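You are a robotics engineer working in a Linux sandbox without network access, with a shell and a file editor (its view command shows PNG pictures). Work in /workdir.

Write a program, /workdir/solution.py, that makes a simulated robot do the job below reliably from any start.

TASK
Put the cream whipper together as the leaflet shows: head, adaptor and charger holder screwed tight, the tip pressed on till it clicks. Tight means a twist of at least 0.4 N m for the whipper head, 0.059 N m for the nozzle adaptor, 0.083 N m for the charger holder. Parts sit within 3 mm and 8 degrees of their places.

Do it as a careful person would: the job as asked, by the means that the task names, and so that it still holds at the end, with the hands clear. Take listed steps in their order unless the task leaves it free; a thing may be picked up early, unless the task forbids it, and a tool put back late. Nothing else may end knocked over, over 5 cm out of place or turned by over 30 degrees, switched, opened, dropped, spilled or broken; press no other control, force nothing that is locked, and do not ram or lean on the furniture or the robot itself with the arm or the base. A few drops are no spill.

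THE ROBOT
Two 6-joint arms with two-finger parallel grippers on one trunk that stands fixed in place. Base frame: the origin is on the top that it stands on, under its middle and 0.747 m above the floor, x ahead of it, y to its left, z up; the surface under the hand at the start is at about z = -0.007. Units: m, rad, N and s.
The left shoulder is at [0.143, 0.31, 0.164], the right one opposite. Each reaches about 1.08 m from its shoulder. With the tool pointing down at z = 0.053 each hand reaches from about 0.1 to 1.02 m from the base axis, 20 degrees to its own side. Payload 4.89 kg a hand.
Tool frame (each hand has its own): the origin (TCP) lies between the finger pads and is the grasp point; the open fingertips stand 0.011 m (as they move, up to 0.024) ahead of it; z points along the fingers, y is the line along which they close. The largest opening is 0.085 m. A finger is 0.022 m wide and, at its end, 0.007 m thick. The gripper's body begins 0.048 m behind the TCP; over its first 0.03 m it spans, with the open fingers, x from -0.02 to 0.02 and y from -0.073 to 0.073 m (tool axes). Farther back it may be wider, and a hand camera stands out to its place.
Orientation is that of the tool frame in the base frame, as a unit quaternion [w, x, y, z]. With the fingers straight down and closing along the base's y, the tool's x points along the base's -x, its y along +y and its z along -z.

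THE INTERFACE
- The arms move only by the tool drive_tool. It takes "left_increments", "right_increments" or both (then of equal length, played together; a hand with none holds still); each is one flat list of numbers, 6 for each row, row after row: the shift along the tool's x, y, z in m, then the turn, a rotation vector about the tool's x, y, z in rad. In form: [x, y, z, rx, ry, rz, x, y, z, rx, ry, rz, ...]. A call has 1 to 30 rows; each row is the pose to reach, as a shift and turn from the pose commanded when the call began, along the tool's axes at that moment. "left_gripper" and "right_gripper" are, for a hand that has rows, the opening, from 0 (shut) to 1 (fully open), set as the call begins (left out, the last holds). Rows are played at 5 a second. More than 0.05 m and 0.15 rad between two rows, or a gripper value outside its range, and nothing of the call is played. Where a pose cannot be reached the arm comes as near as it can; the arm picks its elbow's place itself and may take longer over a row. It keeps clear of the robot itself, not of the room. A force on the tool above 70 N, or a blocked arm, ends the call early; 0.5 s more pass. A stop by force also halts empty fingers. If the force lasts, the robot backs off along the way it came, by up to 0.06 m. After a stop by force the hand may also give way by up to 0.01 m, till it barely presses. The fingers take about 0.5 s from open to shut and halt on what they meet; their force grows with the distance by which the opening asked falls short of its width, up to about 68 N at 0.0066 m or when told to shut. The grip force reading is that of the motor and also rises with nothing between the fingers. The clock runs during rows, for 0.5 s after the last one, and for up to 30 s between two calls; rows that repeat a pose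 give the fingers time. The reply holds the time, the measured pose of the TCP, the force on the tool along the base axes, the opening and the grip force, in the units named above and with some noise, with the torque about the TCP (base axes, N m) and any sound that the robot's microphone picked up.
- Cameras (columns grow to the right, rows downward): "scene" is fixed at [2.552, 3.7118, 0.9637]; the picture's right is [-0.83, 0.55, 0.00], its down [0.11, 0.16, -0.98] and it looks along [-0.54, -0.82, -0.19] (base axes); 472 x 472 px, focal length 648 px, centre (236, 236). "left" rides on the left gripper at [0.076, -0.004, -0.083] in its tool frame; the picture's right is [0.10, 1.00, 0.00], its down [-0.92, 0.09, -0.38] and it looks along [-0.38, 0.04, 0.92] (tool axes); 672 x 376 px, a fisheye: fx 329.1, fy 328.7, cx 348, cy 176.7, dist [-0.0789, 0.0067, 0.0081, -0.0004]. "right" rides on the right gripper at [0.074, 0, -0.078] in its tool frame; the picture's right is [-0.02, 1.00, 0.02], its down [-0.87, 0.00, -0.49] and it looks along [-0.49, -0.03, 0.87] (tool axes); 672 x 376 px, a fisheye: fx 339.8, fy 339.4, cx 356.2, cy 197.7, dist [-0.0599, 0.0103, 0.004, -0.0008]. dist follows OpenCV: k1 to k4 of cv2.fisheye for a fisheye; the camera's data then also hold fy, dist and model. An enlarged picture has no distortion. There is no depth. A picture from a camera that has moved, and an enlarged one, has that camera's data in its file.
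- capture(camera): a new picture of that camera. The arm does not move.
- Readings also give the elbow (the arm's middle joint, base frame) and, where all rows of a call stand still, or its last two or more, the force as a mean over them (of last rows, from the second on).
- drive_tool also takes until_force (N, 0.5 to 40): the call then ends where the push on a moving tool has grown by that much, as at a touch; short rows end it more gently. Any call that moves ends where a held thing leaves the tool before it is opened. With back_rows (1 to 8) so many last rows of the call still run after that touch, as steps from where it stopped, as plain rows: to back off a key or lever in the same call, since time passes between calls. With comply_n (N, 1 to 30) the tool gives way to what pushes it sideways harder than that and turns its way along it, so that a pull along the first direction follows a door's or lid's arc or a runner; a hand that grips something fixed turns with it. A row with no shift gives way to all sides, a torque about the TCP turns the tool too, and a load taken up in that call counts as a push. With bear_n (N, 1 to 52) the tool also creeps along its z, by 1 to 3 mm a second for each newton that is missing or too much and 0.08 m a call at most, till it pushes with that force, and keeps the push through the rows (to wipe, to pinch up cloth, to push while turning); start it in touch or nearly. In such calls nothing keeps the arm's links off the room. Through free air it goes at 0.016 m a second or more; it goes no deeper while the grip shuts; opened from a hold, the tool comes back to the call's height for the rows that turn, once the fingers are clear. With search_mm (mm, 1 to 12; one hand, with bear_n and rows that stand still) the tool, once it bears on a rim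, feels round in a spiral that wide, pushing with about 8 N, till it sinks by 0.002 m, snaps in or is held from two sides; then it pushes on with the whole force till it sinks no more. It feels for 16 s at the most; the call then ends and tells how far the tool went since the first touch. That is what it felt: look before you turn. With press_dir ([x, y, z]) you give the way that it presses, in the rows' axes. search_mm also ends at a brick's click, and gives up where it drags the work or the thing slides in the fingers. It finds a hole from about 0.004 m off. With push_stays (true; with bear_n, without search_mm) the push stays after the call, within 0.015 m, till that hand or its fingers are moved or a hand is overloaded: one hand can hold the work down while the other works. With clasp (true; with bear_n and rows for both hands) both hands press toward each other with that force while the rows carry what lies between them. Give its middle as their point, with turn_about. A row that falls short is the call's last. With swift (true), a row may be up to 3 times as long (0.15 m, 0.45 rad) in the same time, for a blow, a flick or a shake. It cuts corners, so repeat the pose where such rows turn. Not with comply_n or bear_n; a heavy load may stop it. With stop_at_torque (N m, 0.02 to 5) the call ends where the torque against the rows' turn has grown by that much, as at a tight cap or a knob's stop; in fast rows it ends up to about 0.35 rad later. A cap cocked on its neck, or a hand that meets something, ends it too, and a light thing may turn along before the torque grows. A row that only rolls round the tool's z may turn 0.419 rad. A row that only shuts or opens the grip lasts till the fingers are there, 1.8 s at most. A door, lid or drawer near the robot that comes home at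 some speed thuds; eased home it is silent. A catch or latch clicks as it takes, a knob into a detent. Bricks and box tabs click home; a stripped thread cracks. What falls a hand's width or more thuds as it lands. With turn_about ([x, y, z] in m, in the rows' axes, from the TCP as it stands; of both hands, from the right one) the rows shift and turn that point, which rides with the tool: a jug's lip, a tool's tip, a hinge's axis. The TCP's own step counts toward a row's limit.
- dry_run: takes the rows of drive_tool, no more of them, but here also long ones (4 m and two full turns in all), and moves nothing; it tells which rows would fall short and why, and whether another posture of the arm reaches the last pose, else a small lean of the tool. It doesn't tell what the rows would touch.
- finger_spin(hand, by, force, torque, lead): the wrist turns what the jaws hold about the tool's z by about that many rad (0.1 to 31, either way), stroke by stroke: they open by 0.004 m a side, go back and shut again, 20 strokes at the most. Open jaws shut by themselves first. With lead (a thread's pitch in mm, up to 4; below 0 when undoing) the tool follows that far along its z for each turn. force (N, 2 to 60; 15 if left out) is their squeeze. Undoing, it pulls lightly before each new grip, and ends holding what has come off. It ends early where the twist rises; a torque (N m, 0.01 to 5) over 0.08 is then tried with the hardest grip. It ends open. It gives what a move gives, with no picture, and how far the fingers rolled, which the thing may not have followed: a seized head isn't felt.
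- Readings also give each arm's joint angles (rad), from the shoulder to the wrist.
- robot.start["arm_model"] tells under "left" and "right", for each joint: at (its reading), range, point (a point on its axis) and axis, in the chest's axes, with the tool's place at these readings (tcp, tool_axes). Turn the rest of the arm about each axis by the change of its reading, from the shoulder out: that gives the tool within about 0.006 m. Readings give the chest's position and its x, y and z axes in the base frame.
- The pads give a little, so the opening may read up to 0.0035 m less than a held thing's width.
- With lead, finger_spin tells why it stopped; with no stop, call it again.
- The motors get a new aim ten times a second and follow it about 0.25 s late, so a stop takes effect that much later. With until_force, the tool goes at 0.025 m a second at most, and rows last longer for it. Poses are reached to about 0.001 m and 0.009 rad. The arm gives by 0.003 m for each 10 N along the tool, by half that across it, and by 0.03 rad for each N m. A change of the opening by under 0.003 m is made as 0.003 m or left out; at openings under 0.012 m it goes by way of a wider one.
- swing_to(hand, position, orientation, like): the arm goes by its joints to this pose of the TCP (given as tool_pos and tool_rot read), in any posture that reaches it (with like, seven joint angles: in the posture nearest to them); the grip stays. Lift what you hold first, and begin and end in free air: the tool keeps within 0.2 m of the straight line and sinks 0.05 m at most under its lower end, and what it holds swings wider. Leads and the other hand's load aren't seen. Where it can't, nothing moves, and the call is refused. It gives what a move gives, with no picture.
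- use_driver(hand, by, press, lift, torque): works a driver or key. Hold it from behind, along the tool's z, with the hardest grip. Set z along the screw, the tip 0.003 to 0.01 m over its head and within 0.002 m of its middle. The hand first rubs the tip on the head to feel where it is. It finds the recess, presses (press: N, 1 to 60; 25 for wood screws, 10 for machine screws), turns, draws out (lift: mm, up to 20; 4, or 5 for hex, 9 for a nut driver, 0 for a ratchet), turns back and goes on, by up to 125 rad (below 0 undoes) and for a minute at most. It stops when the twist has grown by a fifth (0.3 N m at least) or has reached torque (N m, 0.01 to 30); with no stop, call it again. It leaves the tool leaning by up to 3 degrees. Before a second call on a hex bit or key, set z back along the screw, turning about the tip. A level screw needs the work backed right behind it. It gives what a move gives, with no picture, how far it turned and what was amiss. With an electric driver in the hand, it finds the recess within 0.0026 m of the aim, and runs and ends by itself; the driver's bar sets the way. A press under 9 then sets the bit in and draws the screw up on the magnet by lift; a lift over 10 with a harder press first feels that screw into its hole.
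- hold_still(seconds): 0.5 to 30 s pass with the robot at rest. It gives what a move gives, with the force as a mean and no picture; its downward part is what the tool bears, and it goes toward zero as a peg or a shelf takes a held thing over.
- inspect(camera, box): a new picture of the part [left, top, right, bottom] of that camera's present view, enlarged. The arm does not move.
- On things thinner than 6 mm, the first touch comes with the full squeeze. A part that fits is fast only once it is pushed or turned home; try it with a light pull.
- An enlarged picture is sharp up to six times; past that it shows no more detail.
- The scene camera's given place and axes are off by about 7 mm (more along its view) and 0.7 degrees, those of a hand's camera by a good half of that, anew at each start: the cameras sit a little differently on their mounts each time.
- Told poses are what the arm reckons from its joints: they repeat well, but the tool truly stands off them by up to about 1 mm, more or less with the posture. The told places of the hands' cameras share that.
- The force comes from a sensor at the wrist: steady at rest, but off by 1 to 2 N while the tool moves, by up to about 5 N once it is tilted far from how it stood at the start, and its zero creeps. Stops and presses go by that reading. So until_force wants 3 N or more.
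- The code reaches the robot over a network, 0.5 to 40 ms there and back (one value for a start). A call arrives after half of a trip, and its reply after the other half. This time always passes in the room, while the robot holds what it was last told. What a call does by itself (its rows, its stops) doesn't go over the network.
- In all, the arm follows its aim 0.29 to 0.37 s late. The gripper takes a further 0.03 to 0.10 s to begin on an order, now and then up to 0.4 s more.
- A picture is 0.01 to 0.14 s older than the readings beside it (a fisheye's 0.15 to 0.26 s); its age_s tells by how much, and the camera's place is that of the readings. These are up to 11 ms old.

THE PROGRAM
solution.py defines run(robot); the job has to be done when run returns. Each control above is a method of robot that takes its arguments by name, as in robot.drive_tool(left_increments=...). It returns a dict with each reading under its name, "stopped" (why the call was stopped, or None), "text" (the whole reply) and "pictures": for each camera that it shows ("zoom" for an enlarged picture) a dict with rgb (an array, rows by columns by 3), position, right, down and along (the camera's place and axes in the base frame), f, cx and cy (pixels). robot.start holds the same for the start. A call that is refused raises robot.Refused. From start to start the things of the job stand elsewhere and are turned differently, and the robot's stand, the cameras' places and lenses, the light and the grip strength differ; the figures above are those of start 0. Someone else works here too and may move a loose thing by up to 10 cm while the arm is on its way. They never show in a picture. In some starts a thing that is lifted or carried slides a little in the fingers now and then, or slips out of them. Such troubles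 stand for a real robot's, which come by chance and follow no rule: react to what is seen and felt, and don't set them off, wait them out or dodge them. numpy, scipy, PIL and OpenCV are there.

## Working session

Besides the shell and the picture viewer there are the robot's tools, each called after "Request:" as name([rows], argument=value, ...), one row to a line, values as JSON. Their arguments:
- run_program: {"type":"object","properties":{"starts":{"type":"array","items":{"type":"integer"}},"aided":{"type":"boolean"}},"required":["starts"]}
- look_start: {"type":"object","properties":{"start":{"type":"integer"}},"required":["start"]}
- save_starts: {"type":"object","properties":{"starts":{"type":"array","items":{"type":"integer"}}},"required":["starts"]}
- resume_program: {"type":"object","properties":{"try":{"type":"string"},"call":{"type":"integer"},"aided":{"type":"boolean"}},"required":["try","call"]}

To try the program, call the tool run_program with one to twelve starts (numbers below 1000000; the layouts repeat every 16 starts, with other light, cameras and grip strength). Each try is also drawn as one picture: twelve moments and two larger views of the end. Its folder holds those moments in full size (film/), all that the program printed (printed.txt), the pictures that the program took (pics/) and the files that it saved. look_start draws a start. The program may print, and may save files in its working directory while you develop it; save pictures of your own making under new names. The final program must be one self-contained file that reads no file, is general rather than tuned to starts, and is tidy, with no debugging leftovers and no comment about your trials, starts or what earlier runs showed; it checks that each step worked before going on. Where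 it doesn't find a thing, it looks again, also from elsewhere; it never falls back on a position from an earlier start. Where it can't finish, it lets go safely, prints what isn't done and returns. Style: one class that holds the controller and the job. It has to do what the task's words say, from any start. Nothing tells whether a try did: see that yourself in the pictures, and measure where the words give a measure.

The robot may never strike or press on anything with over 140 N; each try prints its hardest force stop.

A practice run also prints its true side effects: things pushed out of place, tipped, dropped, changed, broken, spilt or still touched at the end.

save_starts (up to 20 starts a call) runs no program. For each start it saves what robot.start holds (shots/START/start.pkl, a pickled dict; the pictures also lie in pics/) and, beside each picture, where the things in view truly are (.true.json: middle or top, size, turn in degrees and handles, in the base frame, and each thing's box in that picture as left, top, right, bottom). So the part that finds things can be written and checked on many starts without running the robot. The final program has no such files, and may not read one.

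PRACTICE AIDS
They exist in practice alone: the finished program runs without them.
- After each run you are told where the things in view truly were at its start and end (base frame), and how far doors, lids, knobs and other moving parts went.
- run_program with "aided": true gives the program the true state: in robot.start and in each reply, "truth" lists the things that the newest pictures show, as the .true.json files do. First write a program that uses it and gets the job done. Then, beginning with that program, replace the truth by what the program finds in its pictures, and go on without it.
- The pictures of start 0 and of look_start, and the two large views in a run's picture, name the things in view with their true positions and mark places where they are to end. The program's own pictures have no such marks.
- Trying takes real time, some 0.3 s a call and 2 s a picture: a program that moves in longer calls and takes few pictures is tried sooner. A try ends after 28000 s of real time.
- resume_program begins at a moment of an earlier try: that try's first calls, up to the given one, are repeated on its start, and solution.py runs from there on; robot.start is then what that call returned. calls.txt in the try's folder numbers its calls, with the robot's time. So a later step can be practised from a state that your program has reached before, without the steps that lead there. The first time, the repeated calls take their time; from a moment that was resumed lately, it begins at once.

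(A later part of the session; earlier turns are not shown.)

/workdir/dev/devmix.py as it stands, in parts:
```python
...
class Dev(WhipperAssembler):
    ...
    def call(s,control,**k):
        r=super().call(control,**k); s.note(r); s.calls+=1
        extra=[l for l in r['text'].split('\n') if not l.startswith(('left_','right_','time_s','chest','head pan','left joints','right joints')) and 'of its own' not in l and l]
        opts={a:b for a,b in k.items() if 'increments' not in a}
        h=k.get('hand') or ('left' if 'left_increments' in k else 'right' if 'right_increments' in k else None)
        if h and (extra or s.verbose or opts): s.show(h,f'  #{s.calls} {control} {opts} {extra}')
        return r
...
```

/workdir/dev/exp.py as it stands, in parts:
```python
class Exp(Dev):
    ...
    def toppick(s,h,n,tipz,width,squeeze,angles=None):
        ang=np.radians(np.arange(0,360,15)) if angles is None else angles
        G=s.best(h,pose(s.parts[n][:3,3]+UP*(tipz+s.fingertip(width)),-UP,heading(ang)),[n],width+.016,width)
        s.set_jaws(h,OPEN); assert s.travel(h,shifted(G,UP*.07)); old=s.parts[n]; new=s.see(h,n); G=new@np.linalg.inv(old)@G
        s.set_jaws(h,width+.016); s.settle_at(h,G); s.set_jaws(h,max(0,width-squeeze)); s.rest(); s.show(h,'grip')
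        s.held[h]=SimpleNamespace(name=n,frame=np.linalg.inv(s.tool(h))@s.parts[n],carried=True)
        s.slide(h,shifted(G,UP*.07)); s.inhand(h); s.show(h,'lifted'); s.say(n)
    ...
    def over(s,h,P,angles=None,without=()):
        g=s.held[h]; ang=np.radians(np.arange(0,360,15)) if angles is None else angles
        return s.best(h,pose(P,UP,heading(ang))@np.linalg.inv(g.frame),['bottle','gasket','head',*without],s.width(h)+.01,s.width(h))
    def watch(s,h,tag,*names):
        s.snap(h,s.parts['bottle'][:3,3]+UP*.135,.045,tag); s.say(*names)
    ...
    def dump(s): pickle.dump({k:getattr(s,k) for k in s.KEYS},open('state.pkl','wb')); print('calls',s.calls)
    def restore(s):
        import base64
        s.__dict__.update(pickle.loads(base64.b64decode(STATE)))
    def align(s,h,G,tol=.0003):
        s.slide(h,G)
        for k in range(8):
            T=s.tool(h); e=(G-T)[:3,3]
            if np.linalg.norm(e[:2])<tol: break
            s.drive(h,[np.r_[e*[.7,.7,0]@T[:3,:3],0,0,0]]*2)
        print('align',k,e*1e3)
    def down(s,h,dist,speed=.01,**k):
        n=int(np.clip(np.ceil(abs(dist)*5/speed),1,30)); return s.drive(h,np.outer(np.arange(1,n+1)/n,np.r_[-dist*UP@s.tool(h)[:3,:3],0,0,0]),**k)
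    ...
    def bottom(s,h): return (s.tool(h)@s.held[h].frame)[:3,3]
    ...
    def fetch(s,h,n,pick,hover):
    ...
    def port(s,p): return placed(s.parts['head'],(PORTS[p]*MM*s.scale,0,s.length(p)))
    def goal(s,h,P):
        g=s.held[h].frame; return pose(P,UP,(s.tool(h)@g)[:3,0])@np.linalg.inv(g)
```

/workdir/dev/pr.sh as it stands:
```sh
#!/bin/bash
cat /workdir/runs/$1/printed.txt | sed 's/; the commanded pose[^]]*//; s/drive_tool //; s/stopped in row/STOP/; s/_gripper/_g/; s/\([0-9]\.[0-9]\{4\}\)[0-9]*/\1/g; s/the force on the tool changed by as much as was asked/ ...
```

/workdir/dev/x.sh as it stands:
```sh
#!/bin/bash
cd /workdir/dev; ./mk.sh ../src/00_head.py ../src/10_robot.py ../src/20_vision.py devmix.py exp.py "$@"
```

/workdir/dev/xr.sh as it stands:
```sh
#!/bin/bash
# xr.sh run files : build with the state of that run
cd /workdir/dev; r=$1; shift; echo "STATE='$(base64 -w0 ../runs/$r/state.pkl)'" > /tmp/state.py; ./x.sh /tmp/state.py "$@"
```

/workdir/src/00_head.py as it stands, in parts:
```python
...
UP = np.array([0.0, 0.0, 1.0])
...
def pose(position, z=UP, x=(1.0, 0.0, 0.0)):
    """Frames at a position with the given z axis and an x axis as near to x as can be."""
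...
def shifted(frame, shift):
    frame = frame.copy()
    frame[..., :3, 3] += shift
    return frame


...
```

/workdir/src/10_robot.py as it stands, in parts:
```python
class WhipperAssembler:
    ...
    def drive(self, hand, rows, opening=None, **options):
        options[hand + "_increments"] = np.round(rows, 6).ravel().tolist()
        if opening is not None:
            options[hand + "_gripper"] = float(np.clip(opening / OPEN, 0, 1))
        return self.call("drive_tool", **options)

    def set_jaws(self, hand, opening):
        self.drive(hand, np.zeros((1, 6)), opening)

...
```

Request:
run_program(starts=[18], aided=true)

```text
start 18: the program ran to its end; ended at 227 s after 167 calls; force stops 0; side effects: whipper bottle is still touched; picture: runs/020_start18/film.png
truly, at the start (base frame, m): whipper bottle middle [0.174, -0.05, 0.055], turned 169.0 degrees; head gasket middle [0.218, 0.086, -0.001], turned 171.0 degrees; valve piston middle [0.472, 0.073, 0.005], turned -18.0 degrees; gas charger middle [0.291, 0.095, 0.024], turned -32.0 degrees; whipper head middle [0.392, 0.113, 0.014], turned -67.0 degrees; charger holder middle [0.251, 0.317, 0.006], turned 2.0 degrees; piping tip middle [0.243, -0.054, 0.002], turned 50.0 degrees; leaflet middle [0.616, 0.045, 0.135], turned -85.0 degrees; grey drying board middle [0.341, -0.067, 0.001], turned -56.0 degrees
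truly, at the end (base frame, m): whipper bottle middle [0.174, -0.05, 0.055], turned 167.0 degrees; head gasket middle [0.174, -0.051, 0.114], turned 162.0 degrees; valve piston middle [0.472, 0.073, 0.005], turned -18.0 degrees; gas charger middle [0.291, 0.095, 0.024], turned -32.0 degrees; whipper head middle [0.185, -0.052, 0.124], turned -101.0 degrees; nozzle adaptor middle [0.106, 0.025, 0.003], turned -166.0 degrees; charger holder middle [0.251, 0.317, 0.006], turned 2.0 degrees; piping tip middle [0.243, -0.054, 0.002], turned 50.0 degrees; grey drying board middle [0.341, -0.067, 0.001], turned -56.0 degrees; leaflet middle [0.616, 0.045, 0.135], turned -85.0 degrees
4, -0.01] w 0.0542 56.5 q6 1.216
  #141 drive_tool {'stop_at_torque': 0.3} ['stopped in row 6 (left hand): the torque grew by the amount asked; the commanded pose is now the measured one'] L [0.1734, -0.0502, 0.1342] F [0.4, -1.7, 0.2] M [0.18, 0.07, -0.04] w 0.0542 55.7 q6 0.857
   TRUE head [0.185, -0.052, 0.124] yaw -97.0 tilt 0 [0.104, 0.144]
  #143 drive_tool {} [] L [0.1735, -0.0503, 0.1342] F [-0.1, 0.2, 0.1] M [-0.38, -0.02, -0.02] w 0.0542 55.5 q6 0.843
  #144 drive_tool {} [] L [0.1736, -0.0502, 0.1342] F [0.4, -0.3, 0.2] M [-0.25, 0.08, 0.22] w 0.0542 55.7 q6 0.829
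  #145 drive_tool {} [] L [0.1736, -0.0502, 0.1342] F [-0.2, -0.3, 0.0] M [0.08, -0.04, 0.23] w 0.0542 55.6 q6 0.81
  #146 drive_tool {} [] L [0.1737, -0.0502, 0.1342] F [0.1, 0.4, 0.1] M [-0.16, 0.0, 0.27] w 0.0542 55.2 q6 0.791
  #147 drive_tool {} [] L [0.1737, -0.0502, 0.1342] F [0.0, 0.6, 0.0] M [-0.12, -0.02, 0.22] w 0.0539 55.2 q6 0.77
  #148 drive_tool {} [] L [0.1737, -0.0501, 0.1341] F [-0.1, -0.3, 0.3] M [0.03, 0.0, 0.19] w 0.0539 54.5 q6 0.747
  #149 drive_tool {} [] L [0.1738, -0.0501, 0.1341] F [0.2, 0.6, 0.2] M [-0.32, 0.05, 0.21] w 0.0539 54.7 q6 0.731
  #150 drive_tool {} [] L [0.1738, -0.0501, 0.1341] F [0.1, 0.5, 0.1] M [-0.09, 0.02, 0.23] w 0.0539 53.9 q6 0.714
  #151 drive_tool {} [] L [0.1739, -0.0501, 0.1341] F [-0.1, -0.4, -0.1] M [0.13, -0.04, 0.51] w 0.0539 53.5 q6 0.695
  #152 drive_tool {} [] L [0.1739, -0.05, 0.1341] F [0.4, -0.4, 0.1] M [-0.07, 0.07, 0.53] w 0.0539 53.3 q6 0.677
  #153 drive_tool {} [] L [0.1739, -0.05, 0.1341] F [-0.5, 0.2, 0.7] M [0.04, -0.08, 0.61] w 0.0539 53.4 q6 0.656
 L [0.1739, -0.05, 0.1341] F [0.5, 0.2, 0.3] M [-0.16, 0.15, 0.36] w 0.0539 52.8 q6 0.654
 R [0.178, -0.0618, 0.0655] F [-0.6, 0.3, 1.5] M [0.53, -0.18, -0.74] w 0.0563 56.4 q6 -0.002
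   TRUE head [0.185, -0.052, 0.124] yaw -102.0 tilt 0 [0.104, 0.144]
   TRUE bottle [0.174, -0.05, 0.055] yaw 167.0 tilt 0 [-0.006, 0.116]
  #157 drive_tool {'left_gripper': 0.8} [] L [0.1738, -0.0501, 0.134] F [-0.4, 0.2, 0.4] M [-0.03, -0.05, 0.0] w 0.0679 0.1 q6 0.644
  #159 drive_tool {'left_gripper': 1.0} [] L [0.1732, -0.0502, 0.1941] F [-0.4, 0.1, -0.8] M [-0.01, -0.03, 0.0] w 0.0847 0.0 q6 0.644
see2 head q 0.29 [173.6274 -50.3513 104.9123] [-0.7813 -0.1004 -1.8859]
   TRUE head [0.185, -0.052, 0.124] yaw -101.0 tilt 0 [0.104, 0.144]
   TRUE gasket [0.174, -0.051, 0.114] yaw 162.0 tilt 0 [0.11, 0.119]
   TRUE bottle [0.174, -0.05, 0.055] yaw 167.0 tilt 0 [-0.006, 0.116]
calls 167
```

```bash
cd /workdir; dev/pr.sh 020_start18 230 | head -90; ls runs/020_start18
```

```text
True
True
left [-0.0892 -0.1041  4.4703] 0.8541
right [-0.0872 -0.0428  4.654 ] 0.8231
True
  #14 {'left_g': 1.0} [] L [0.2403,0.2499,0.3801] F [0.5,0.3,-0.3] M [-0.05,0.09,0.0] w 0.0851 0.1 q6 0.187
see2 bottle q 0.34 [173.6521 -50.8867  -5.7943] [-0.3479 -0.8867  0.2057]
  #27 {'right_g': 0.0} [] R [0.1777,-0.0621,0.0662] F [-1.1,-1.5,-1.0] M [0.18,-0.11,-0.32] w 0.0563 56.7 q6 -0.003
hold R [0.1777,-0.0621,0.0662] F [-0.8,-2.2,-0.6] M [0.11,-0.08,-0.31] w 0.0563 56.6 q6 -0.003
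  #29 {'left_g': 1.0} [] L [0.1737,-0.0502,0.1736] F [0.5,0.2,0.2] M [-0.04,0.08,0.01] w 0.0851 0.1 q6 1.051
see2 bottle q 0.29 [173.2769 -50.2497  -5.706 ] [-0.3752  0.637   0.0882]
   TRUE bottle [0.173,-0.049,0.055] yaw 169.0 tilt 0 [-0.006,0.116]
clear 0.0119
  #38 {'left_g': 1.0} [] L [0.1739,-0.0499,0.1745] F [0.5,0.0,0.0] M [0.01,0.08,0.01] w 0.0851 0.0 q6 2.094
see gasket q 0.75 [218.4525  85.6543  -6.    ] [ 0.4525 -0.3457  0.    ]
  #43 {'left_g': 0.7058} [] L [0.218,0.0857,0.0926] F [0.2,0.0,0.6] M [0.01,0.05,0.01] w 0.0605 0.1 q6 -0.021
  #50 {'left_g': 0.0} [] L [0.2186,0.0858,0.0224] F [0.3,-0.2,0.1] M [0.02,0.05,0.02] w 0.0203 57.1 q6 -0.033
grip L [0.2186,0.0858,0.0224] F [0.2,-0.3,0.2] M [0.04,0.03,0.02] w 0.0206 56.7 q6 -0.033
held gasket q 0.08 [ 0.183   0.0632  0.2127 -0.028   0.6205 -0.    ]
lifted L [0.2184,0.086,0.092] F [0.2,-0.2,-0.2] M [0.03,0.04,-0.01] w 0.0203 56.6 q6 -0.024
   TRUE gasket [0.218,0.086,0.068] yaw 176.0 tilt 0 [0.064,0.073]
clear 0.0119
held gasket q 0.07 [-0.068   0.0526 -0.04   -0.0303 -0.6668 -0.    ]
align 7 [-0.0497  0.4403  0.1071]
  #67 {'until_force': 4} ["STOP 5: force] L [0.1735,-0.0503,0.1429] F [0.2,-0.1,0.7] M [-0.08,0.03,-0.01] w 0.0203 56.9 q6 -0.002
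[ 0.1733 -0.0505  0.1143]
  #68 {'left_g': 0.6352} [] L [0.1734,-0.0503,0.1429] F [0.3,0.1,0.5] M [-0.02,0.05,0.03] w 0.0539 0.0 q6 -0.002
  #70 {'left_g': 0.3529} [] L [0.1733,-0.05,0.1553] F [-0.1,-0.1,0.0] M [0.0,0.01,0.0] w 0.0301 0.1 q6 -0.002
  #71 {'bear_n': 45} [] L [0.1736,-0.051,0.1423] F [-3.2,7.4,45.9] M [0.32,0.12,0.07] w 0.029 7.0 q6 0.002
   TRUE gasket [0.173,-0.05,0.114] yaw 165.0 tilt 0 [0.11,0.119]
  #74 {} ['STOP 2: the held thing left the tool] L [0.1736,-0.05,0.1534] F [0.0,0.1,-0.4] M [-0.02,0.01,0.0] w 0.0308 0.0 q6 0.0
  #75 {'left_g': 1.0} [] L [0.1735,-0.0501,0.1534] F [-0.1,0.3,-0.2] M [-0.05,-0.01,0.0] w 0.0851 0.0 q6 0.0
clear 0.0111
  #76 {'left_g': 1.0} [] L [0.1735,-0.0501,0.1534] F [0.1,0.2,-0.3] M [-0.04,0.02,-0.01] w 0.0851 0.1 q6 0.0
see head q 0.51 [381.1585 108.6411  -6.    ] [-0.2557  0.1345  0.    ]
  #80 {'left_g': 0.8258} [] L [0.3812,0.1088,0.0906] F [0.2,-0.2,0.3] M [0.02,0.02,0.0] w 0.0703 0.1 q6 0.871
  #87 {'left_g': 0.0} [] L [0.3812,0.1085,0.0208] F [-0.1,0.2,0.6] M [-0.01,0.02,0.02] w 0.0542 56.5 q6 0.871
grip L [0.3812,0.1085,0.0208] F [-0.2,0.2,1.0] M [0.01,0.02,0.02] w 0.0542 56.9 q6 0.871
held head q 0.49 [-0.7874 -0.0664  0.2526  0.008  -0.3066  0.2873]
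lifted L [0.381,0.1096,0.0908] F [0.3,-0.2,-0.7] M [0.01,0.05,0.0] w 0.0542 55.6 q6 0.86
   TRUE head [0.392,0.114,0.084] yaw -67.0 tilt 0 [0.064,0.104]
clear 0.0119
held head q 0.51 [ 0.2337  0.0647  0.2469 -0.26    0.0205 -0.0308]
align 0 [0.1826 0.1295 0.3974]
  #96 {'until_force': 5} ["STOP 7: force] L [0.1733,-0.0509,0.1404] F [-0.9,2.4,4.2] M [0.02,-0.01,0.04] w 0.0542 57.1 q6 2.815
[ 0.1731 -0.0504  0.1131]
   TRUE head [0.171,-0.039,0.133] yaw 10.0 tilt 0 [0.113,0.153]
   TRUE gasket [0.173,-0.051,0.114] yaw 165.0 tilt 0 [0.11,0.119]
  #99 {'stop_at_torque': 0.3} [] L [0.1737,-0.0505,0.1382] F [0.3,4.5,4.1] M [0.17,0.04,0.04] w 0.0542 56.8 q6 -1.899
   TRUE head [0.161,-0.053,0.131] yaw 100.0 tilt 0 [0.111,0.151]
  #101 {'left_g': 0.8} [] L [0.1738,-0.0504,0.1382] F [-0.1,0.0,0.3] M [-0.01,0.0,0.0] w 0.0683 0.0 q6 -1.901
align 0 [-0.3231 -0.2497  0.2   ]
  #105 {'left_g': 0.0} [] L [0.1737,-0.0502,0.1393] F [0.1,0.8,3.4] M [0.06,0.05,0.02] w 0.0542 56.6 q6 1.243
  #106 {'stop_at_torque': 0.3} [] L [0.1731,-0.0502,0.1376] F [-0.1,0.1,2.9] M [0.06,0.04,0.04] w 0.0542 56.3 q6 -1.906
   TRUE head [0.185,-0.048,0.13] yaw -80.0 tilt 0 [0.11,0.149]
  #108 {'left_g': 0.8} [] L [0.1731,-0.0502,0.1375] F [0.4,0.4,0.2] M [-0.06,0.05,0.01] w 0.0683 0.1 q6 -1.906
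align 0 [-0.1231 -0.4497  0.1   ]
  #112 {'left_g': 0.0} [] L [0.1736,-0.05,0.138] F [-0.4,1.2,4.5] M [-0.05,-0.04,0.05] w 0.0542 55.9 q6 1.232
  #113 {'stop_at_torque': 0.3} [] L [0.1732,-0.0501,0.1369] F [-0.6,0.4,1.5] M [-0.17,0.2,0.03] w 0.0542 56.7 q6 -1.906
   TRUE head [0.162,-0.052,0.128] yaw 100.0 tilt 0 [0.108,0.148]
  #115 {'left_g': 0.8} [] L [0.1733,-0.0501,0.1366] F [0.2,0.0,0.2] M [-0.01,0.04,0.01] w 0.0683 0.0 q6 -1.908
align 0 [-0.2231  0.0503  0.1   ]
  #119 {'left_g': 0.0} [] L [0.1736,-0.0503,0.1373] F [-0.7,1.6,3.1] M [0.05,-0.02,-0.03] w 0.0542 56.7 q6 1.236
  #120 {'stop_at_torque': 0.3} [] L [0.1732,-0.0501,0.136] F [-1.0,3.5,3.9] M [0.11,-0.05,0.01] w 0.0542 56.5 q6 -1.913
   TRUE head [0.185,-0.048,0.127] yaw -80.0 tilt 0 [0.107,0.147]
  #122 {'left_g': 0.8} [] L [0.1731,-0.0503,0.136] F [0.0,0.2,0.0] M [-0.03,0.03,0.0] w 0.0683 0.0 q6 -1.913
align 0 [-0.0231  0.1503  0.2   ]
  #126 {'left_g': 0.0} [] L [0.1733,-0.0503,0.1361] F [0.0,-0.1,0.6] M [0.04,0.03,-0.01] w 0.0542 56.7 q6 1.227
  #127 {'stop_at_torque': 0.3} [] L [0.1736,-0.0507,0.1348] F [0.3,-1.3,0.1] M [0.2,0.05,0.01] w 0.0542 56.3 q6 -1.916
   TRUE head [0.162,-0.053,0.125] yaw 100.0 tilt 0 [0.105,0.146]
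  #129 {'left_g': 0.8} [] L [0.1736,-0.0507,0.1347] F [0.0,0.1,-0.1] M [-0.01,0.01,0.02] w 0.0683 0.0 q6 -1.915
align 0 [-0.3231  0.1503 -0.3   ]
  #133 {'left_g': 0.0} [] L [0.1736,-0.0504,0.1354] F [0.3,0.6,3.1] M [0.08,0.02,0.0] w 0.0542 56.8 q6 1.22
  #134 {'stop_at_torque': 0.3} [] L [0.1733,-0.0504,0.1338] F [-0.6,0.4,3.0] M [0.41,0.01,0.02] w 0.0542 56.4 q6 -1.92
   TRUE head [0.185,-0.048,0.124] yaw -80.0 tilt 0 [0.104,0.144]
  #136 {'left_g': 0.8} [] L [0.1733,-0.0504,0.1338] F [-0.2,0.1,0.2] M [0.0,0.0,0.01] w 0.0683 0.1 q6 -1.92
align 0 [-0.1231  0.2503 -0.3   ]
  #140 {'left_g': 0.0} [] L [0.1734,-0.0505,0.1344] F [0.6,-0.2,0.2] M [-0.38,0.04,-0.01] w 0.0542 56.5 q6 1.216
  #141 {'stop_at_torque': 0.3} ['STOP 6: torque] L [0.1734,-0.0502,0.1342] F [0.4,-1.7,0.2] M [0.18,0.07,-0.04] w 0.0542 55.7 q6 0.857
   TRUE head [0.185,-0.052,0.124] yaw -97.0 tilt 0 [0.104,0.144]
  #143 L [0.1735,-0.0503,0.1342] F [-0.1,0.2,0.1] M [-0.38,-0.02,-0.02] w 0.0542 55.5 q6 0.843
  #144 L [0.1736,-0.0502,0.1342] F [0.4,-0.3,0.2] M [-0.25,0.08,0.22] w 0.0542 55.7 q6 0.829
  #145 L [0.1736,-0.0502,0.1342] F [-0.2,-0.3,0.0] M [0.08,-0.04,0.23] w 0.0542 55.6 q6 0.81
  #146 L [0.1737,-0.0502,0.1342] F [0.1,0.4,0.1] M [-0.16,0.0,0.27] w 0.0542 55.2 q6 0.791
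  #147 L [0.1737,-0.0502,0.1342] F [0.0,0.6,0.0] M [-0.12,-0.02,0.22] w 0.0539 55.2 q6 0.77
  #148 L [0.1737,-0.0501,0.1341] F [-0.1,-0.3,0.3] M [0.03,0.0,0.19] w 0.0539 54.5 q6 0.747
  #149 L [0.1738,-0.0501,0.1341] F [0.2,0.6,0.2] M [-0.32,0.05,0.21] w 0.0539 54.7 q6 0.731
  #150 L [0.1738,-0.0501,0.1341] F [0.1,0.5,0.1] M [-0.09,0.02,0.23] w 0.0539 53.9 q6 0.714
  #151 L [0.1739,-0.0501,0.1341] F [-0.1,-0.4,-0.1] M [0.13,-0.04,0.51] w 0.0539 53.5 q6 0.695
  #152 L [0.1739,-0.05,0.1341] F [0.4,-0.4,0.1] M [-0.07,0.07,0.53] w 0.0539 53.3 q6 0.677
calls.txt
film
film.png
p000_bottle.pkl
p001_bottle.pkl
p002_bottle.pkl
p003_bottle.pkl
p004_gasket.pkl
p005_gasket_held.pkl
p006_gasket_held.pkl
p007_g2.pkl
p008_head.pkl
p009_head_held.pkl
p010_head_held.pkl
p011_h1.pkl
p012_h2.pkl
p013_head.pkl
p014_head.pkl
pics
printed.txt
solution.py
state.pkl
```

```bash
cd /workdir; tail -3 runs/020_start18/calls.txt
cd dev; cat > e16.py <<'E'
def run(robot):
    d=Exp(robot); d.restore(); W,H='left','right'
    P=d.port('valve port'); print('port',P)
    G=d.fetch(W,'piston',lambda:d.toppick(W,'piston',.013,.0114,.02),lambda:d.over(W,P))
    G=d.goal(W,P); d.align(W,shifted(G,UP*.003)); d.watch(H,'p0','piston')
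    d.down(W,.016,until_force=4); print(d.bottom(W)-P); d.watch(H,'p1','piston','head')
    d.drive(W,np.zeros((8,6)),bear_n=25); print(d.bottom(W)-P); d.watch(H,'p2','piston','head')
    d.set_jaws(W,.022); d.held[W]=None; d.down(W,-.03,.1); d.watch(H,'p3','piston'); d.parts['piston']=pose(P-UP*.01)
    P=d.port('gas port'); print('port',P)
    G=d.fetch(W,'charger',lambda:d.toppick(W,'charger',.036,.0169,.02),lambda:d.over(W,P))
    G=d.goal(W,P); d.align(W,shifted(G,UP*.003)); d.watch(H,'c0','charger')
    d.down(W,.02,until_force=4); print(d.bottom(W)-P); d.watch(H,'c1','charger','head')
    d.drive(W,np.zeros((8,6)),bear_n=25); print(d.bottom(W)-P); d.watch(H,'c2','charger','head')
    d.set_jaws(W,.028); d.held[W]=None; d.down(W,-.04,.1); d.watch(H,'c3','charger'); d.parts['charger']=pose(P-UP*.01)
    d.dump()
E
./xr.sh 020_start18 e16.py
```

```text
165 225.9 s drive_tool
166 226.9 s hold_still
167 226.9 s inspect
```

Request:
resume_program(try="runs/020_start18", call=167, aided=true)

```text
start 18: the program ran to its end; ended at 304 s after 77 calls; force stops 0; side effects: whipper bottle is still touched; picture: runs/021_start18/film.png
truly, at the start (base frame, m): whipper bottle middle [0.174, -0.05, 0.055], turned 169.0 degrees; head gasket middle [0.218, 0.086, -0.001], turned 171.0 degrees; valve piston middle [0.472, 0.073, 0.005], turned -18.0 degrees; gas charger middle [0.291, 0.095, 0.024], turned -32.0 degrees; whipper head middle [0.392, 0.113, 0.014], turned -67.0 degrees; charger holder middle [0.251, 0.317, 0.006], turned 2.0 degrees; piping tip middle [0.243, -0.054, 0.002], turned 50.0 degrees; leaflet middle [0.616, 0.045, 0.135], turned -85.0 degrees; grey drying board middle [0.341, -0.067, 0.001], turned -56.0 degrees
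truly, at the end (base frame, m): whipper bottle middle [0.174, -0.05, 0.055], turned 167.0 degrees; valve piston middle [0.177, -0.035, 0.144], turned -78.0 degrees; gas charger middle [0.17, -0.065, 0.161], turned -62.0 degrees; whipper head middle [0.185, -0.052, 0.124], turned -101.0 degrees; nozzle adaptor middle [0.106, 0.025, 0.003], turned -166.0 degrees; charger holder middle [0.251, 0.317, 0.006], turned 2.0 degrees; piping tip middle [0.243, -0.054, 0.002], turned 50.0 degrees; grey drying board middle [0.341, -0.067, 0.001], turned -56.0 degrees; leaflet middle [0.616, 0.045, 0.135], turned -85.0 degrees
, 0.1712] F [-2.5, 4.9, 23.8] M [0.08, 0.13, 0.0] w 0.0112 56.4 q6 -0.028
[ 0.0004 -0.0005 -0.0111]
   TRUE piston [0.177, -0.035, 0.144] yaw -78.0 tilt 0 [0.133, 0.155]
   TRUE head [0.185, -0.053, 0.124] yaw -101.0 tilt 0 [0.104, 0.143]
  #39 drive_tool {'left_gripper': 0.2588235294117647} [] L [0.1772, -0.0349, 0.1711] F [0.5, -0.1, 0.5] M [0.02, 0.09, 0.02] w 0.0217 0.0 q6 -0.028
   TRUE piston [0.177, -0.035, 0.144] yaw -78.0 tilt 0 [0.133, 0.155]
port [ 0.1704 -0.0651  0.1427]
clear 0.011913457049237438
  #43 drive_tool {'left_gripper': 1.0} [] L [0.1764, -0.0353, 0.1921] F [0.4, 0.4, -0.2] M [-0.06, 0.07, 0.0] w 0.0851 0.2 q6 -0.024
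see charger q 0.36 [291.8462  94.1552  -6.    ] [ 0.8462 -0.8448  0.    ]
  #47 drive_tool {'left_gripper': 0.38705882352941173} [] L [0.2912, 0.0954, 0.1247] F [-0.1, 0.4, 0.8] M [-0.05, 0.01, 0.01] w 0.0325 0.0 q6 0.087
  #50 drive_tool {'left_gripper': 0.0} [] L [0.2917, 0.094, 0.0548] F [0.5, 0.0, 0.9] M [0.0, 0.07, 0.02] w 0.0168 56.9 q6 0.091
grip L [0.2917, 0.094, 0.0548] F [0.3, 0.3, 1.6] M [-0.03, 0.09, 0.02] w 0.0168 57.3 q6 0.089
held charger q 0.31 [ 0.3091 -0.1068  0.8001  0.1008  1.2721  0.    ]
lifted L [0.2917, 0.0944, 0.125] F [0.5, 0.2, -0.4] M [-0.02, 0.09, 0.01] w 0.0168 56.7 q6 0.08
   TRUE charger [0.291, 0.095, 0.094] yaw -32.0 tilt 0 [0.064, 0.125]
clear 0.011969594603745857
held charger q 0.32 [ 0.062   0.0049 -0.6521 -0.062  -0.1009  0.    ]
align 7 [-0.0974 -0.2231  0.154 ]
   TRUE charger [0.17, -0.064, 0.176] yaw -62.0 tilt 1 [0.145, 0.207]
  #68 drive_tool {'until_force': 4} ["stopped in row 10 (left hand): the force on the tool changed by as much as was asked; the commanded pose now lies on the row's line, as far along as the tool got"] L [0.1702, -0.0645, 0.1911] F [0.7, -0.2, 1.3] M [0.04, 0.05, 0.02] w 0.0168 56.5 q6 0.033
[ 0.0004 -0.0004 -0.0126]
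   TRUE charger [0.17, -0.064, 0.161] yaw -62.0 tilt 1 [0.13, 0.191]
   TRUE head [0.185, -0.052, 0.124] yaw -101.0 tilt 0 [0.104, 0.144]
  #71 drive_tool {'bear_n': 25} [] L [0.1704, -0.0656, 0.191] F [1.1, 2.3, 25.8] M [0.05, 0.1, 0.02] w 0.0168 56.0 q6 0.037
[ 0.0009 -0.0015 -0.0126]
   TRUE charger [0.17, -0.065, 0.161] yaw -62.0 tilt 0 [0.13, 0.191]
   TRUE head [0.185, -0.053, 0.124] yaw -101.0 tilt 0 [0.104, 0.144]
  #74 drive_tool {'left_gripper': 0.32941176470588235} [] L [0.1704, -0.0656, 0.1908] F [0.4, -0.1, 0.3] M [0.02, 0.09, 0.01] w 0.028 0.0 q6 0.037
   TRUE charger [0.17, -0.065, 0.161] yaw -62.0 tilt 0 [0.13, 0.191]
calls 77
```

```bash
cd /workdir; dev/pr.sh 021_start18 200 | head -22; ls runs/021_start18 runs/021_start18/pics; tail -1 runs/021_start18/calls.txt; cat dev/mont.py
```

```text
port [ 0.1771 -0.0347  0.1446]
clear 0.0084
  #3 {'left_g': 1.0} [] L [0.175,-0.0501,0.1967] F [0.1,-0.4,0.0] M [0.06,0.03,0.0] w 0.0847 0.2 q6 1.569
see piston q 0.46 [472.0209  73.275   -6.    ] [0.0209 0.275  0.    ]
  #7 {'left_g': 0.3223} [] L [0.4717,0.0742,0.1033] F [0.0,0.1,0.6] M [-0.01,0.02,0.02] w 0.0273 0.0 q6 0.45
  #14 {'left_g': 0.0} [] L [0.4716,0.0727,0.0319] F [0.3,0.3,0.2] M [-0.04,0.05,0.0] w 0.0112 56.9 q6 0.44
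grip L [0.4716,0.0727,0.0319] F [0.2,0.3,0.2] M [-0.03,0.04,0.01] w 0.0112 56.4 q6 0.44
held piston q 0.48 [-0.0003 -0.6334  0.2015 -0.1496 -0.7891 -0.    ]
lifted L [0.4718,0.0734,0.1021] F [0.0,-0.2,-0.6] M [0.04,0.02,0.0] w 0.0112 56.0 q6 0.45
   TRUE piston [0.472,0.074,0.075] yaw -18.0 tilt 1 [0.064,0.086]
clear 0.0119
held piston q 0.41 [-0.0753  0.3638 -0.3566 -0.1963  0.1433  0.    ]
align 7 [-0.7331 -0.4574  0.5101]
   TRUE piston [0.176,-0.035,0.157] yaw -78.0 tilt 1 [0.146,0.168]
  #33 {'until_force': 4} ["STOP 5: force] L [0.177,-0.0354,0.1801] F [0.0,-0.2,0.1] M [0.03,0.02,0.01] w 0.0112 57.3 q6 -0.026
[ 0.0001 -0.0007 -0.0022]
   TRUE piston [0.177,-0.035,0.153] yaw -78.0 tilt 1 [0.142,0.164]
   TRUE head [0.185,-0.052,0.124] yaw -101.0 tilt 0 [0.104,0.143]
  #36 {'bear_n': 25} [] L [0.1772,-0.035,0.1712] F [-2.5,4.9,23.8] M [0.08,0.13,0.0] w 0.0112 56.4 q6 -0.028
[ 0.0004 -0.0005 -0.0111]
   TRUE piston [0.177,-0.035,0.144] yaw -78.0 tilt 0 [0.133,0.155]
   TRUE head [0.185,-0.053,0.124] yaw -101.0 tilt 0 [0.104,0.143]
runs/021_start18:
calls.txt
film
film.png
p000_piston.pkl
p001_piston_held.pkl
p002_piston_held.pkl
p003_p0.pkl
p004_p1.pkl
p005_p2.pkl
p006_p3.pkl
p007_charger.pkl
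p008_charger_held.pkl
p009_charger_held.pkl
p010_c0.pkl
p011_c1.pkl
p012_c2.pkl
p013_c3.pkl
pics
printed.txt
solution.py
state.pkl

runs/021_start18/pics:
197_zoom.json
197_zoom.png
198_left.json
198_left.png
199_right.json
199_right.png
204_zoom.json
204_zoom.png
217_zoom.json
217_zoom.png
220_zoom.json
220_zoom.png
232_zoom.json
232_zoom.png
235_zoom.json
235_zoom.png
238_zoom.json
238_zoom.png
242_zoom.json
242_zoom.png
247_zoom.json
247_zoom.png
255_zoom.json
255_zoom.png
258_zoom.json
258_zoom.png
269_zoom.json
269_zoom.png
272_zoom.json
272_zoom.png
275_zoom.json
275_zoom.png
280_zoom.json
280_zoom.png
244 304.0 s inspect
import sys,pickle,glob,cv2,numpy as np
def mont(ims,cols,out,w=None,labels=None):
    if w: ims=[cv2.resize(i,(w,int(i.shape[0]*w/i.shape[1])),interpolation=cv2.INTER_AREA) for i in ims]
    H=max(i.shape[0] for i in ims); W=max(i.shape[1] for i in ims)
    rows=(len(ims)+cols-1)//cols; M=np.zeros((rows*H,cols*W,3),np.uint8)
    for k,i in enumerate(ims):
        i=np.ascontiguousarray(i)
        if labels: cv2.putText(i,labels[k],(3,14),0,.5,(255,255,0),1)
        M[k//cols*H:k//cols*H+i.shape[0],k%cols*W:k%cols*W+i.shape[1]]=i
    cv2.imwrite(out,M[:,:,::-1])
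def load(f): return pickle.load(open(f,'rb'))['rgb'] if f.endswith('pkl') else cv2.imread(f)[:,:,::-1]
if __name__=='__main__':
    fs=sys.argv[3:]
    mont([load(f) for f in fs],int(sys.argv[1]),'/workdir/dbg/a.png',int(sys.argv[2]),[f.split('/')[-1] for f in fs])
```

```bash
cd /workdir; python3 dev/mont.py 4 330 runs/021_start18/p00[3-6]*.pkl runs/021_start18/p01[0-3]*.pkl runs/020_start18/p01[1-4]*.pkl
```

```text
(no output)
```

View /workdir/dbg/a.png

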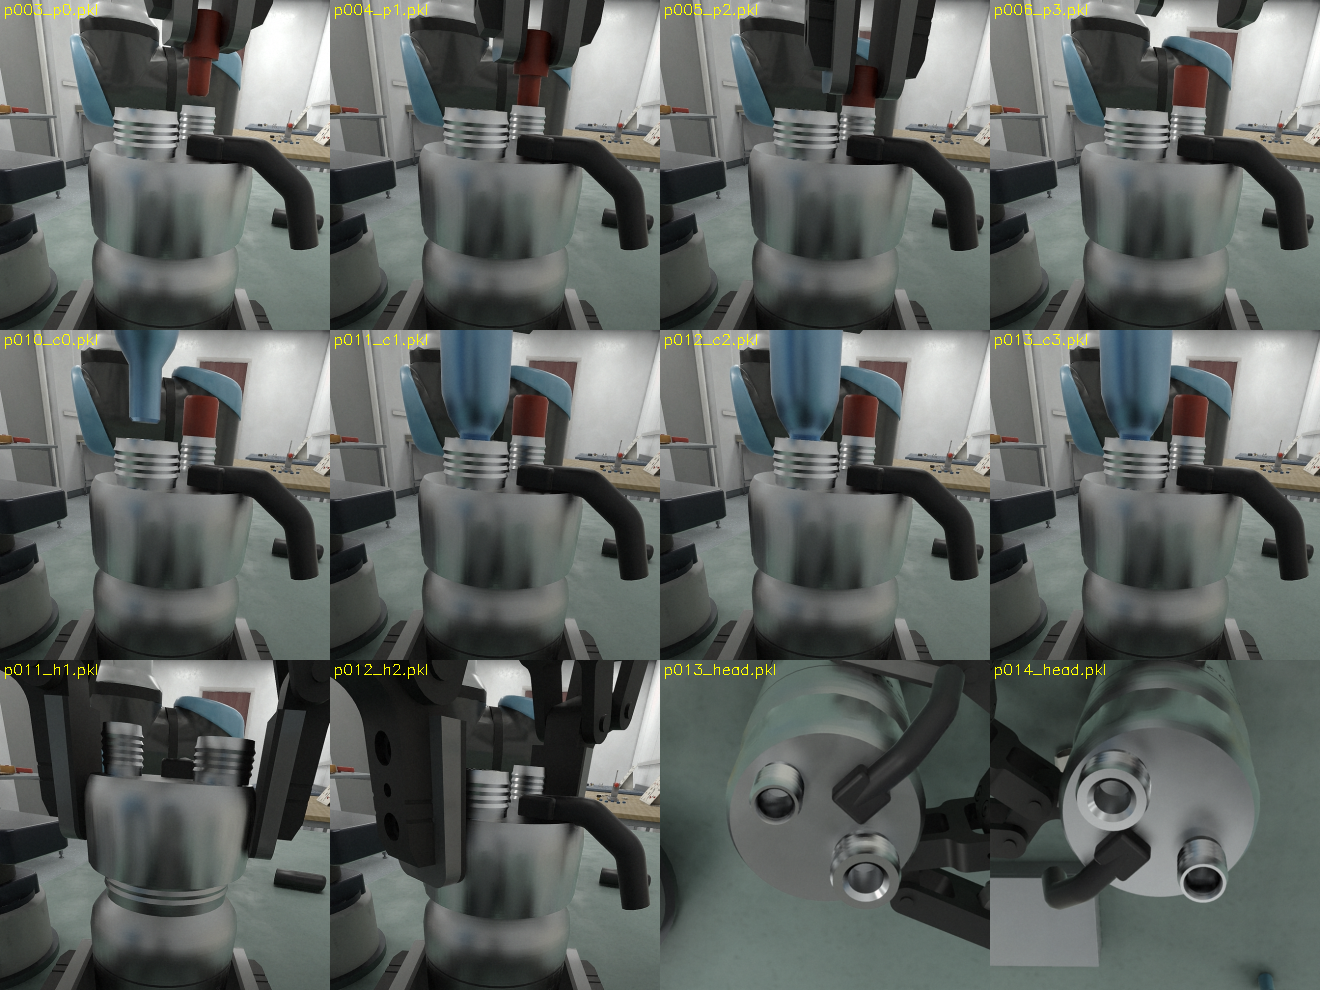

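```bash
cd /workdir
sed -n 205,211p runs/021_start18/calls.txt
cd dev; cat > e17.py <<'E'
def run(robot):
    d=Exp(robot); d.restore(); W,H='left','right'
    d.parts['charger']=pose([.2915,.0945,-.006])
    P=d.port('valve port'); print('port',P)
    G=d.fetch(W,'adaptor',lambda:d.toppick(W,'adaptor',.013,.019,.03),lambda:d.over(W,P+UP*.012,without=['piston']))
    G=d.goal(W,P); d.align(W,shifted(G,UP*.015)); d.watch(H,'a0','adaptor')
    d.down(W,.024,until_force=4); print(d.bottom(W)-P); d.watch(H,'a1','adaptor','head')
    d.dump()
E
./xr.sh 021_start18 e17.py
```

```text
205 263.8 s inspect
206 265.7 s drive_tool
207 266.7 s drive_tool
208 267.7 s hold_still
209 267.7 s inspect
210 268.9 s drive_tool
211 271.2 s drive_tool
```

Request:
resume_program(try="runs/021_start18", call=209, aided=true)

```text
start 18: the program crashed; ended at 268 s after 2 calls; force stops 0; side effects: whipper bottle is still touched; picture: runs/022_start18/film.png
truly, at the start (base frame, m): whipper bottle middle [0.174, -0.05, 0.055], turned 169.0 degrees; head gasket middle [0.218, 0.086, -0.001], turned 171.0 degrees; valve piston middle [0.472, 0.073, 0.005], turned -18.0 degrees; gas charger middle [0.291, 0.095, 0.024], turned -32.0 degrees; whipper head middle [0.392, 0.113, 0.014], turned -67.0 degrees; charger holder middle [0.251, 0.317, 0.006], turned 2.0 degrees; piping tip middle [0.243, -0.054, 0.002], turned 50.0 degrees; leaflet middle [0.616, 0.045, 0.135], turned -85.0 degrees; grey drying board middle [0.341, -0.067, 0.001], turned -56.0 degrees
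truly, at the end (base frame, m): whipper bottle middle [0.174, -0.05, 0.055], turned 167.0 degrees; valve piston middle [0.177, -0.035, 0.144], turned -78.0 degrees; gas charger middle [0.291, 0.095, 0.024], turned -32.0 degrees; whipper head middle [0.185, -0.053, 0.124], turned -101.0 degrees; nozzle adaptor middle [0.106, 0.025, 0.003], turned -166.0 degrees; charger holder middle [0.251, 0.317, 0.006], turned 2.0 degrees; piping tip middle [0.243, -0.054, 0.002], turned 50.0 degrees; grey drying board middle [0.341, -0.067, 0.001], turned -56.0 degrees; leaflet middle [0.616, 0.045, 0.135], turned -85.0 degrees
port [ 0.1771 -0.0347  0.1446]
Traceback (most recent call last):
  File "solution.py", line 838, in run
    G=d.fetch(W,'adaptor',lambda:d.toppick(W,'adaptor',.013,.019,.03),lambda:d.over(W,P+UP*.012,without=['piston']))
  File "solution.py", line 820, in fetch
    if abs(s.parts[n][2,2])<.5: s.standup(n,{'adaptor':.019,'holder':.045,'tip':.024,'charger':.04,'piston':.016}[n])
                                ~~~~~~~~~^^^^^^^^^^^^^^^^^^^^^^^^^^^^^^^^^^^^^^^^^^^^^^^^^^^^^^^^^^^^^^^^^^^^^^^^^^^^
  File "solution.py", line 810, in standup
    print('standup',n,best[0],best[4:]); _,h,G,goal=best[:4]
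                      ~~~~^^^
TypeError: 'NoneType' object is not subscriptable
```

```bash
cd /workdir; cat dev/t3.py dev/off.py
```

```text
exec(open('off.py').read()); exec(open('devmix.py').read())
sys.path.insert(0,'/workdir/dbg'); from truth import truth,start
def world(s):
    st=start(s); st['truth']=list(truth(s).values()); d=Dev(SimpleNamespace(start=st)); d.true_world(); return d
if __name__=='__main__':
  for s in range(16):
    d=world(s); B=d.parts['bottle'][:3,3]
    out=[]
    for helper in HANDS:
        worker=OTHER[helper]
        g=grid(np.radians(np.arange(0,360,10)),np.radians([0,8,16,24]),[.045,.06,.075],[1,-1])
        z=heading(g[:,0])*np.cos(g[:,1:2])-UP*np.sin(g[:,1:2])
        F=pose(B+UP*g[:,2:3]-z*.012,z,UP*g[:,3:4])
        q=d.solve(helper,F)
        c=d.clearance(helper,q,d.surroundings(['bottle']),OPEN,.057)
        c2=d.clearance(helper,d.solve(helper,shifted(F,-z*.05)),d.surroundings(),OPEN)
        c=np.minimum(c,c2)
        W=pose(B+UP*.136*d.scale,-UP,heading(np.radians(np.arange(0,360,15))))
        qw=d.solve(worker,W)
        best=[]
        for i in np.nonzero(c>.003)[0]:
            cw=d.clearance(worker,qw,np.vstack([d.surroundings(['bottle']),d.arm_balls(helper,q[i],.057)]),.065,.054)
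            best.append(((cw>.005).sum(),round(min(c[i],np.median(cw))*1e3),tuple(np.r_[np.degrees(g[i,:2]),g[i,2]*1e3,g[i,3]].round().astype(int).tolist())))
        best.sort(reverse=True)
        print(s,B[:2].round(2),helper,len(best),[(int(a),b,c) for a,b,c in best[:3]])
"""offline harness"""
import glob,pickle,time,sys
exec(''.join(open(f).read() for f in sorted(glob.glob('/workdir/src/[0-9]*.py'))))
from mont import mont
np.set_printoptions(precision=4,suppress=True,linewidth=170)
def loadp(pat): return [pickle.load(open(f,'rb')) for f in sorted(glob.glob(pat))]
def machine(start):
    return WhipperAssembler(SimpleNamespace(start=pickle.load(open(f'/workdir/shots/{start}/start.pkl','rb'))))
def view(m,p):
    m.reading.update(p['state']); return m.make_view(p['hand'],p)
def draw(m,v,pts,im=None,col=(255,0,255)):
    im=np.ascontiguousarray(v.lens['rgb'][...,:3]).copy() if im is None else im
    for u in m.project(v,pts):
        if np.all(abs(u)<3000): cv2.circle(im,tuple(int(x) for x in np.round(u*8)),10,col,-1,cv2.LINE_AA,3)
    return im
def drawpart(m,v,name,F,im=None,col=(255,0,255),s=None):
    return draw(m,v,m.outline(m.solids(name),v,F@np.diag([MM*(s or m.scale)]*3+[1]))[0],im,col)
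```

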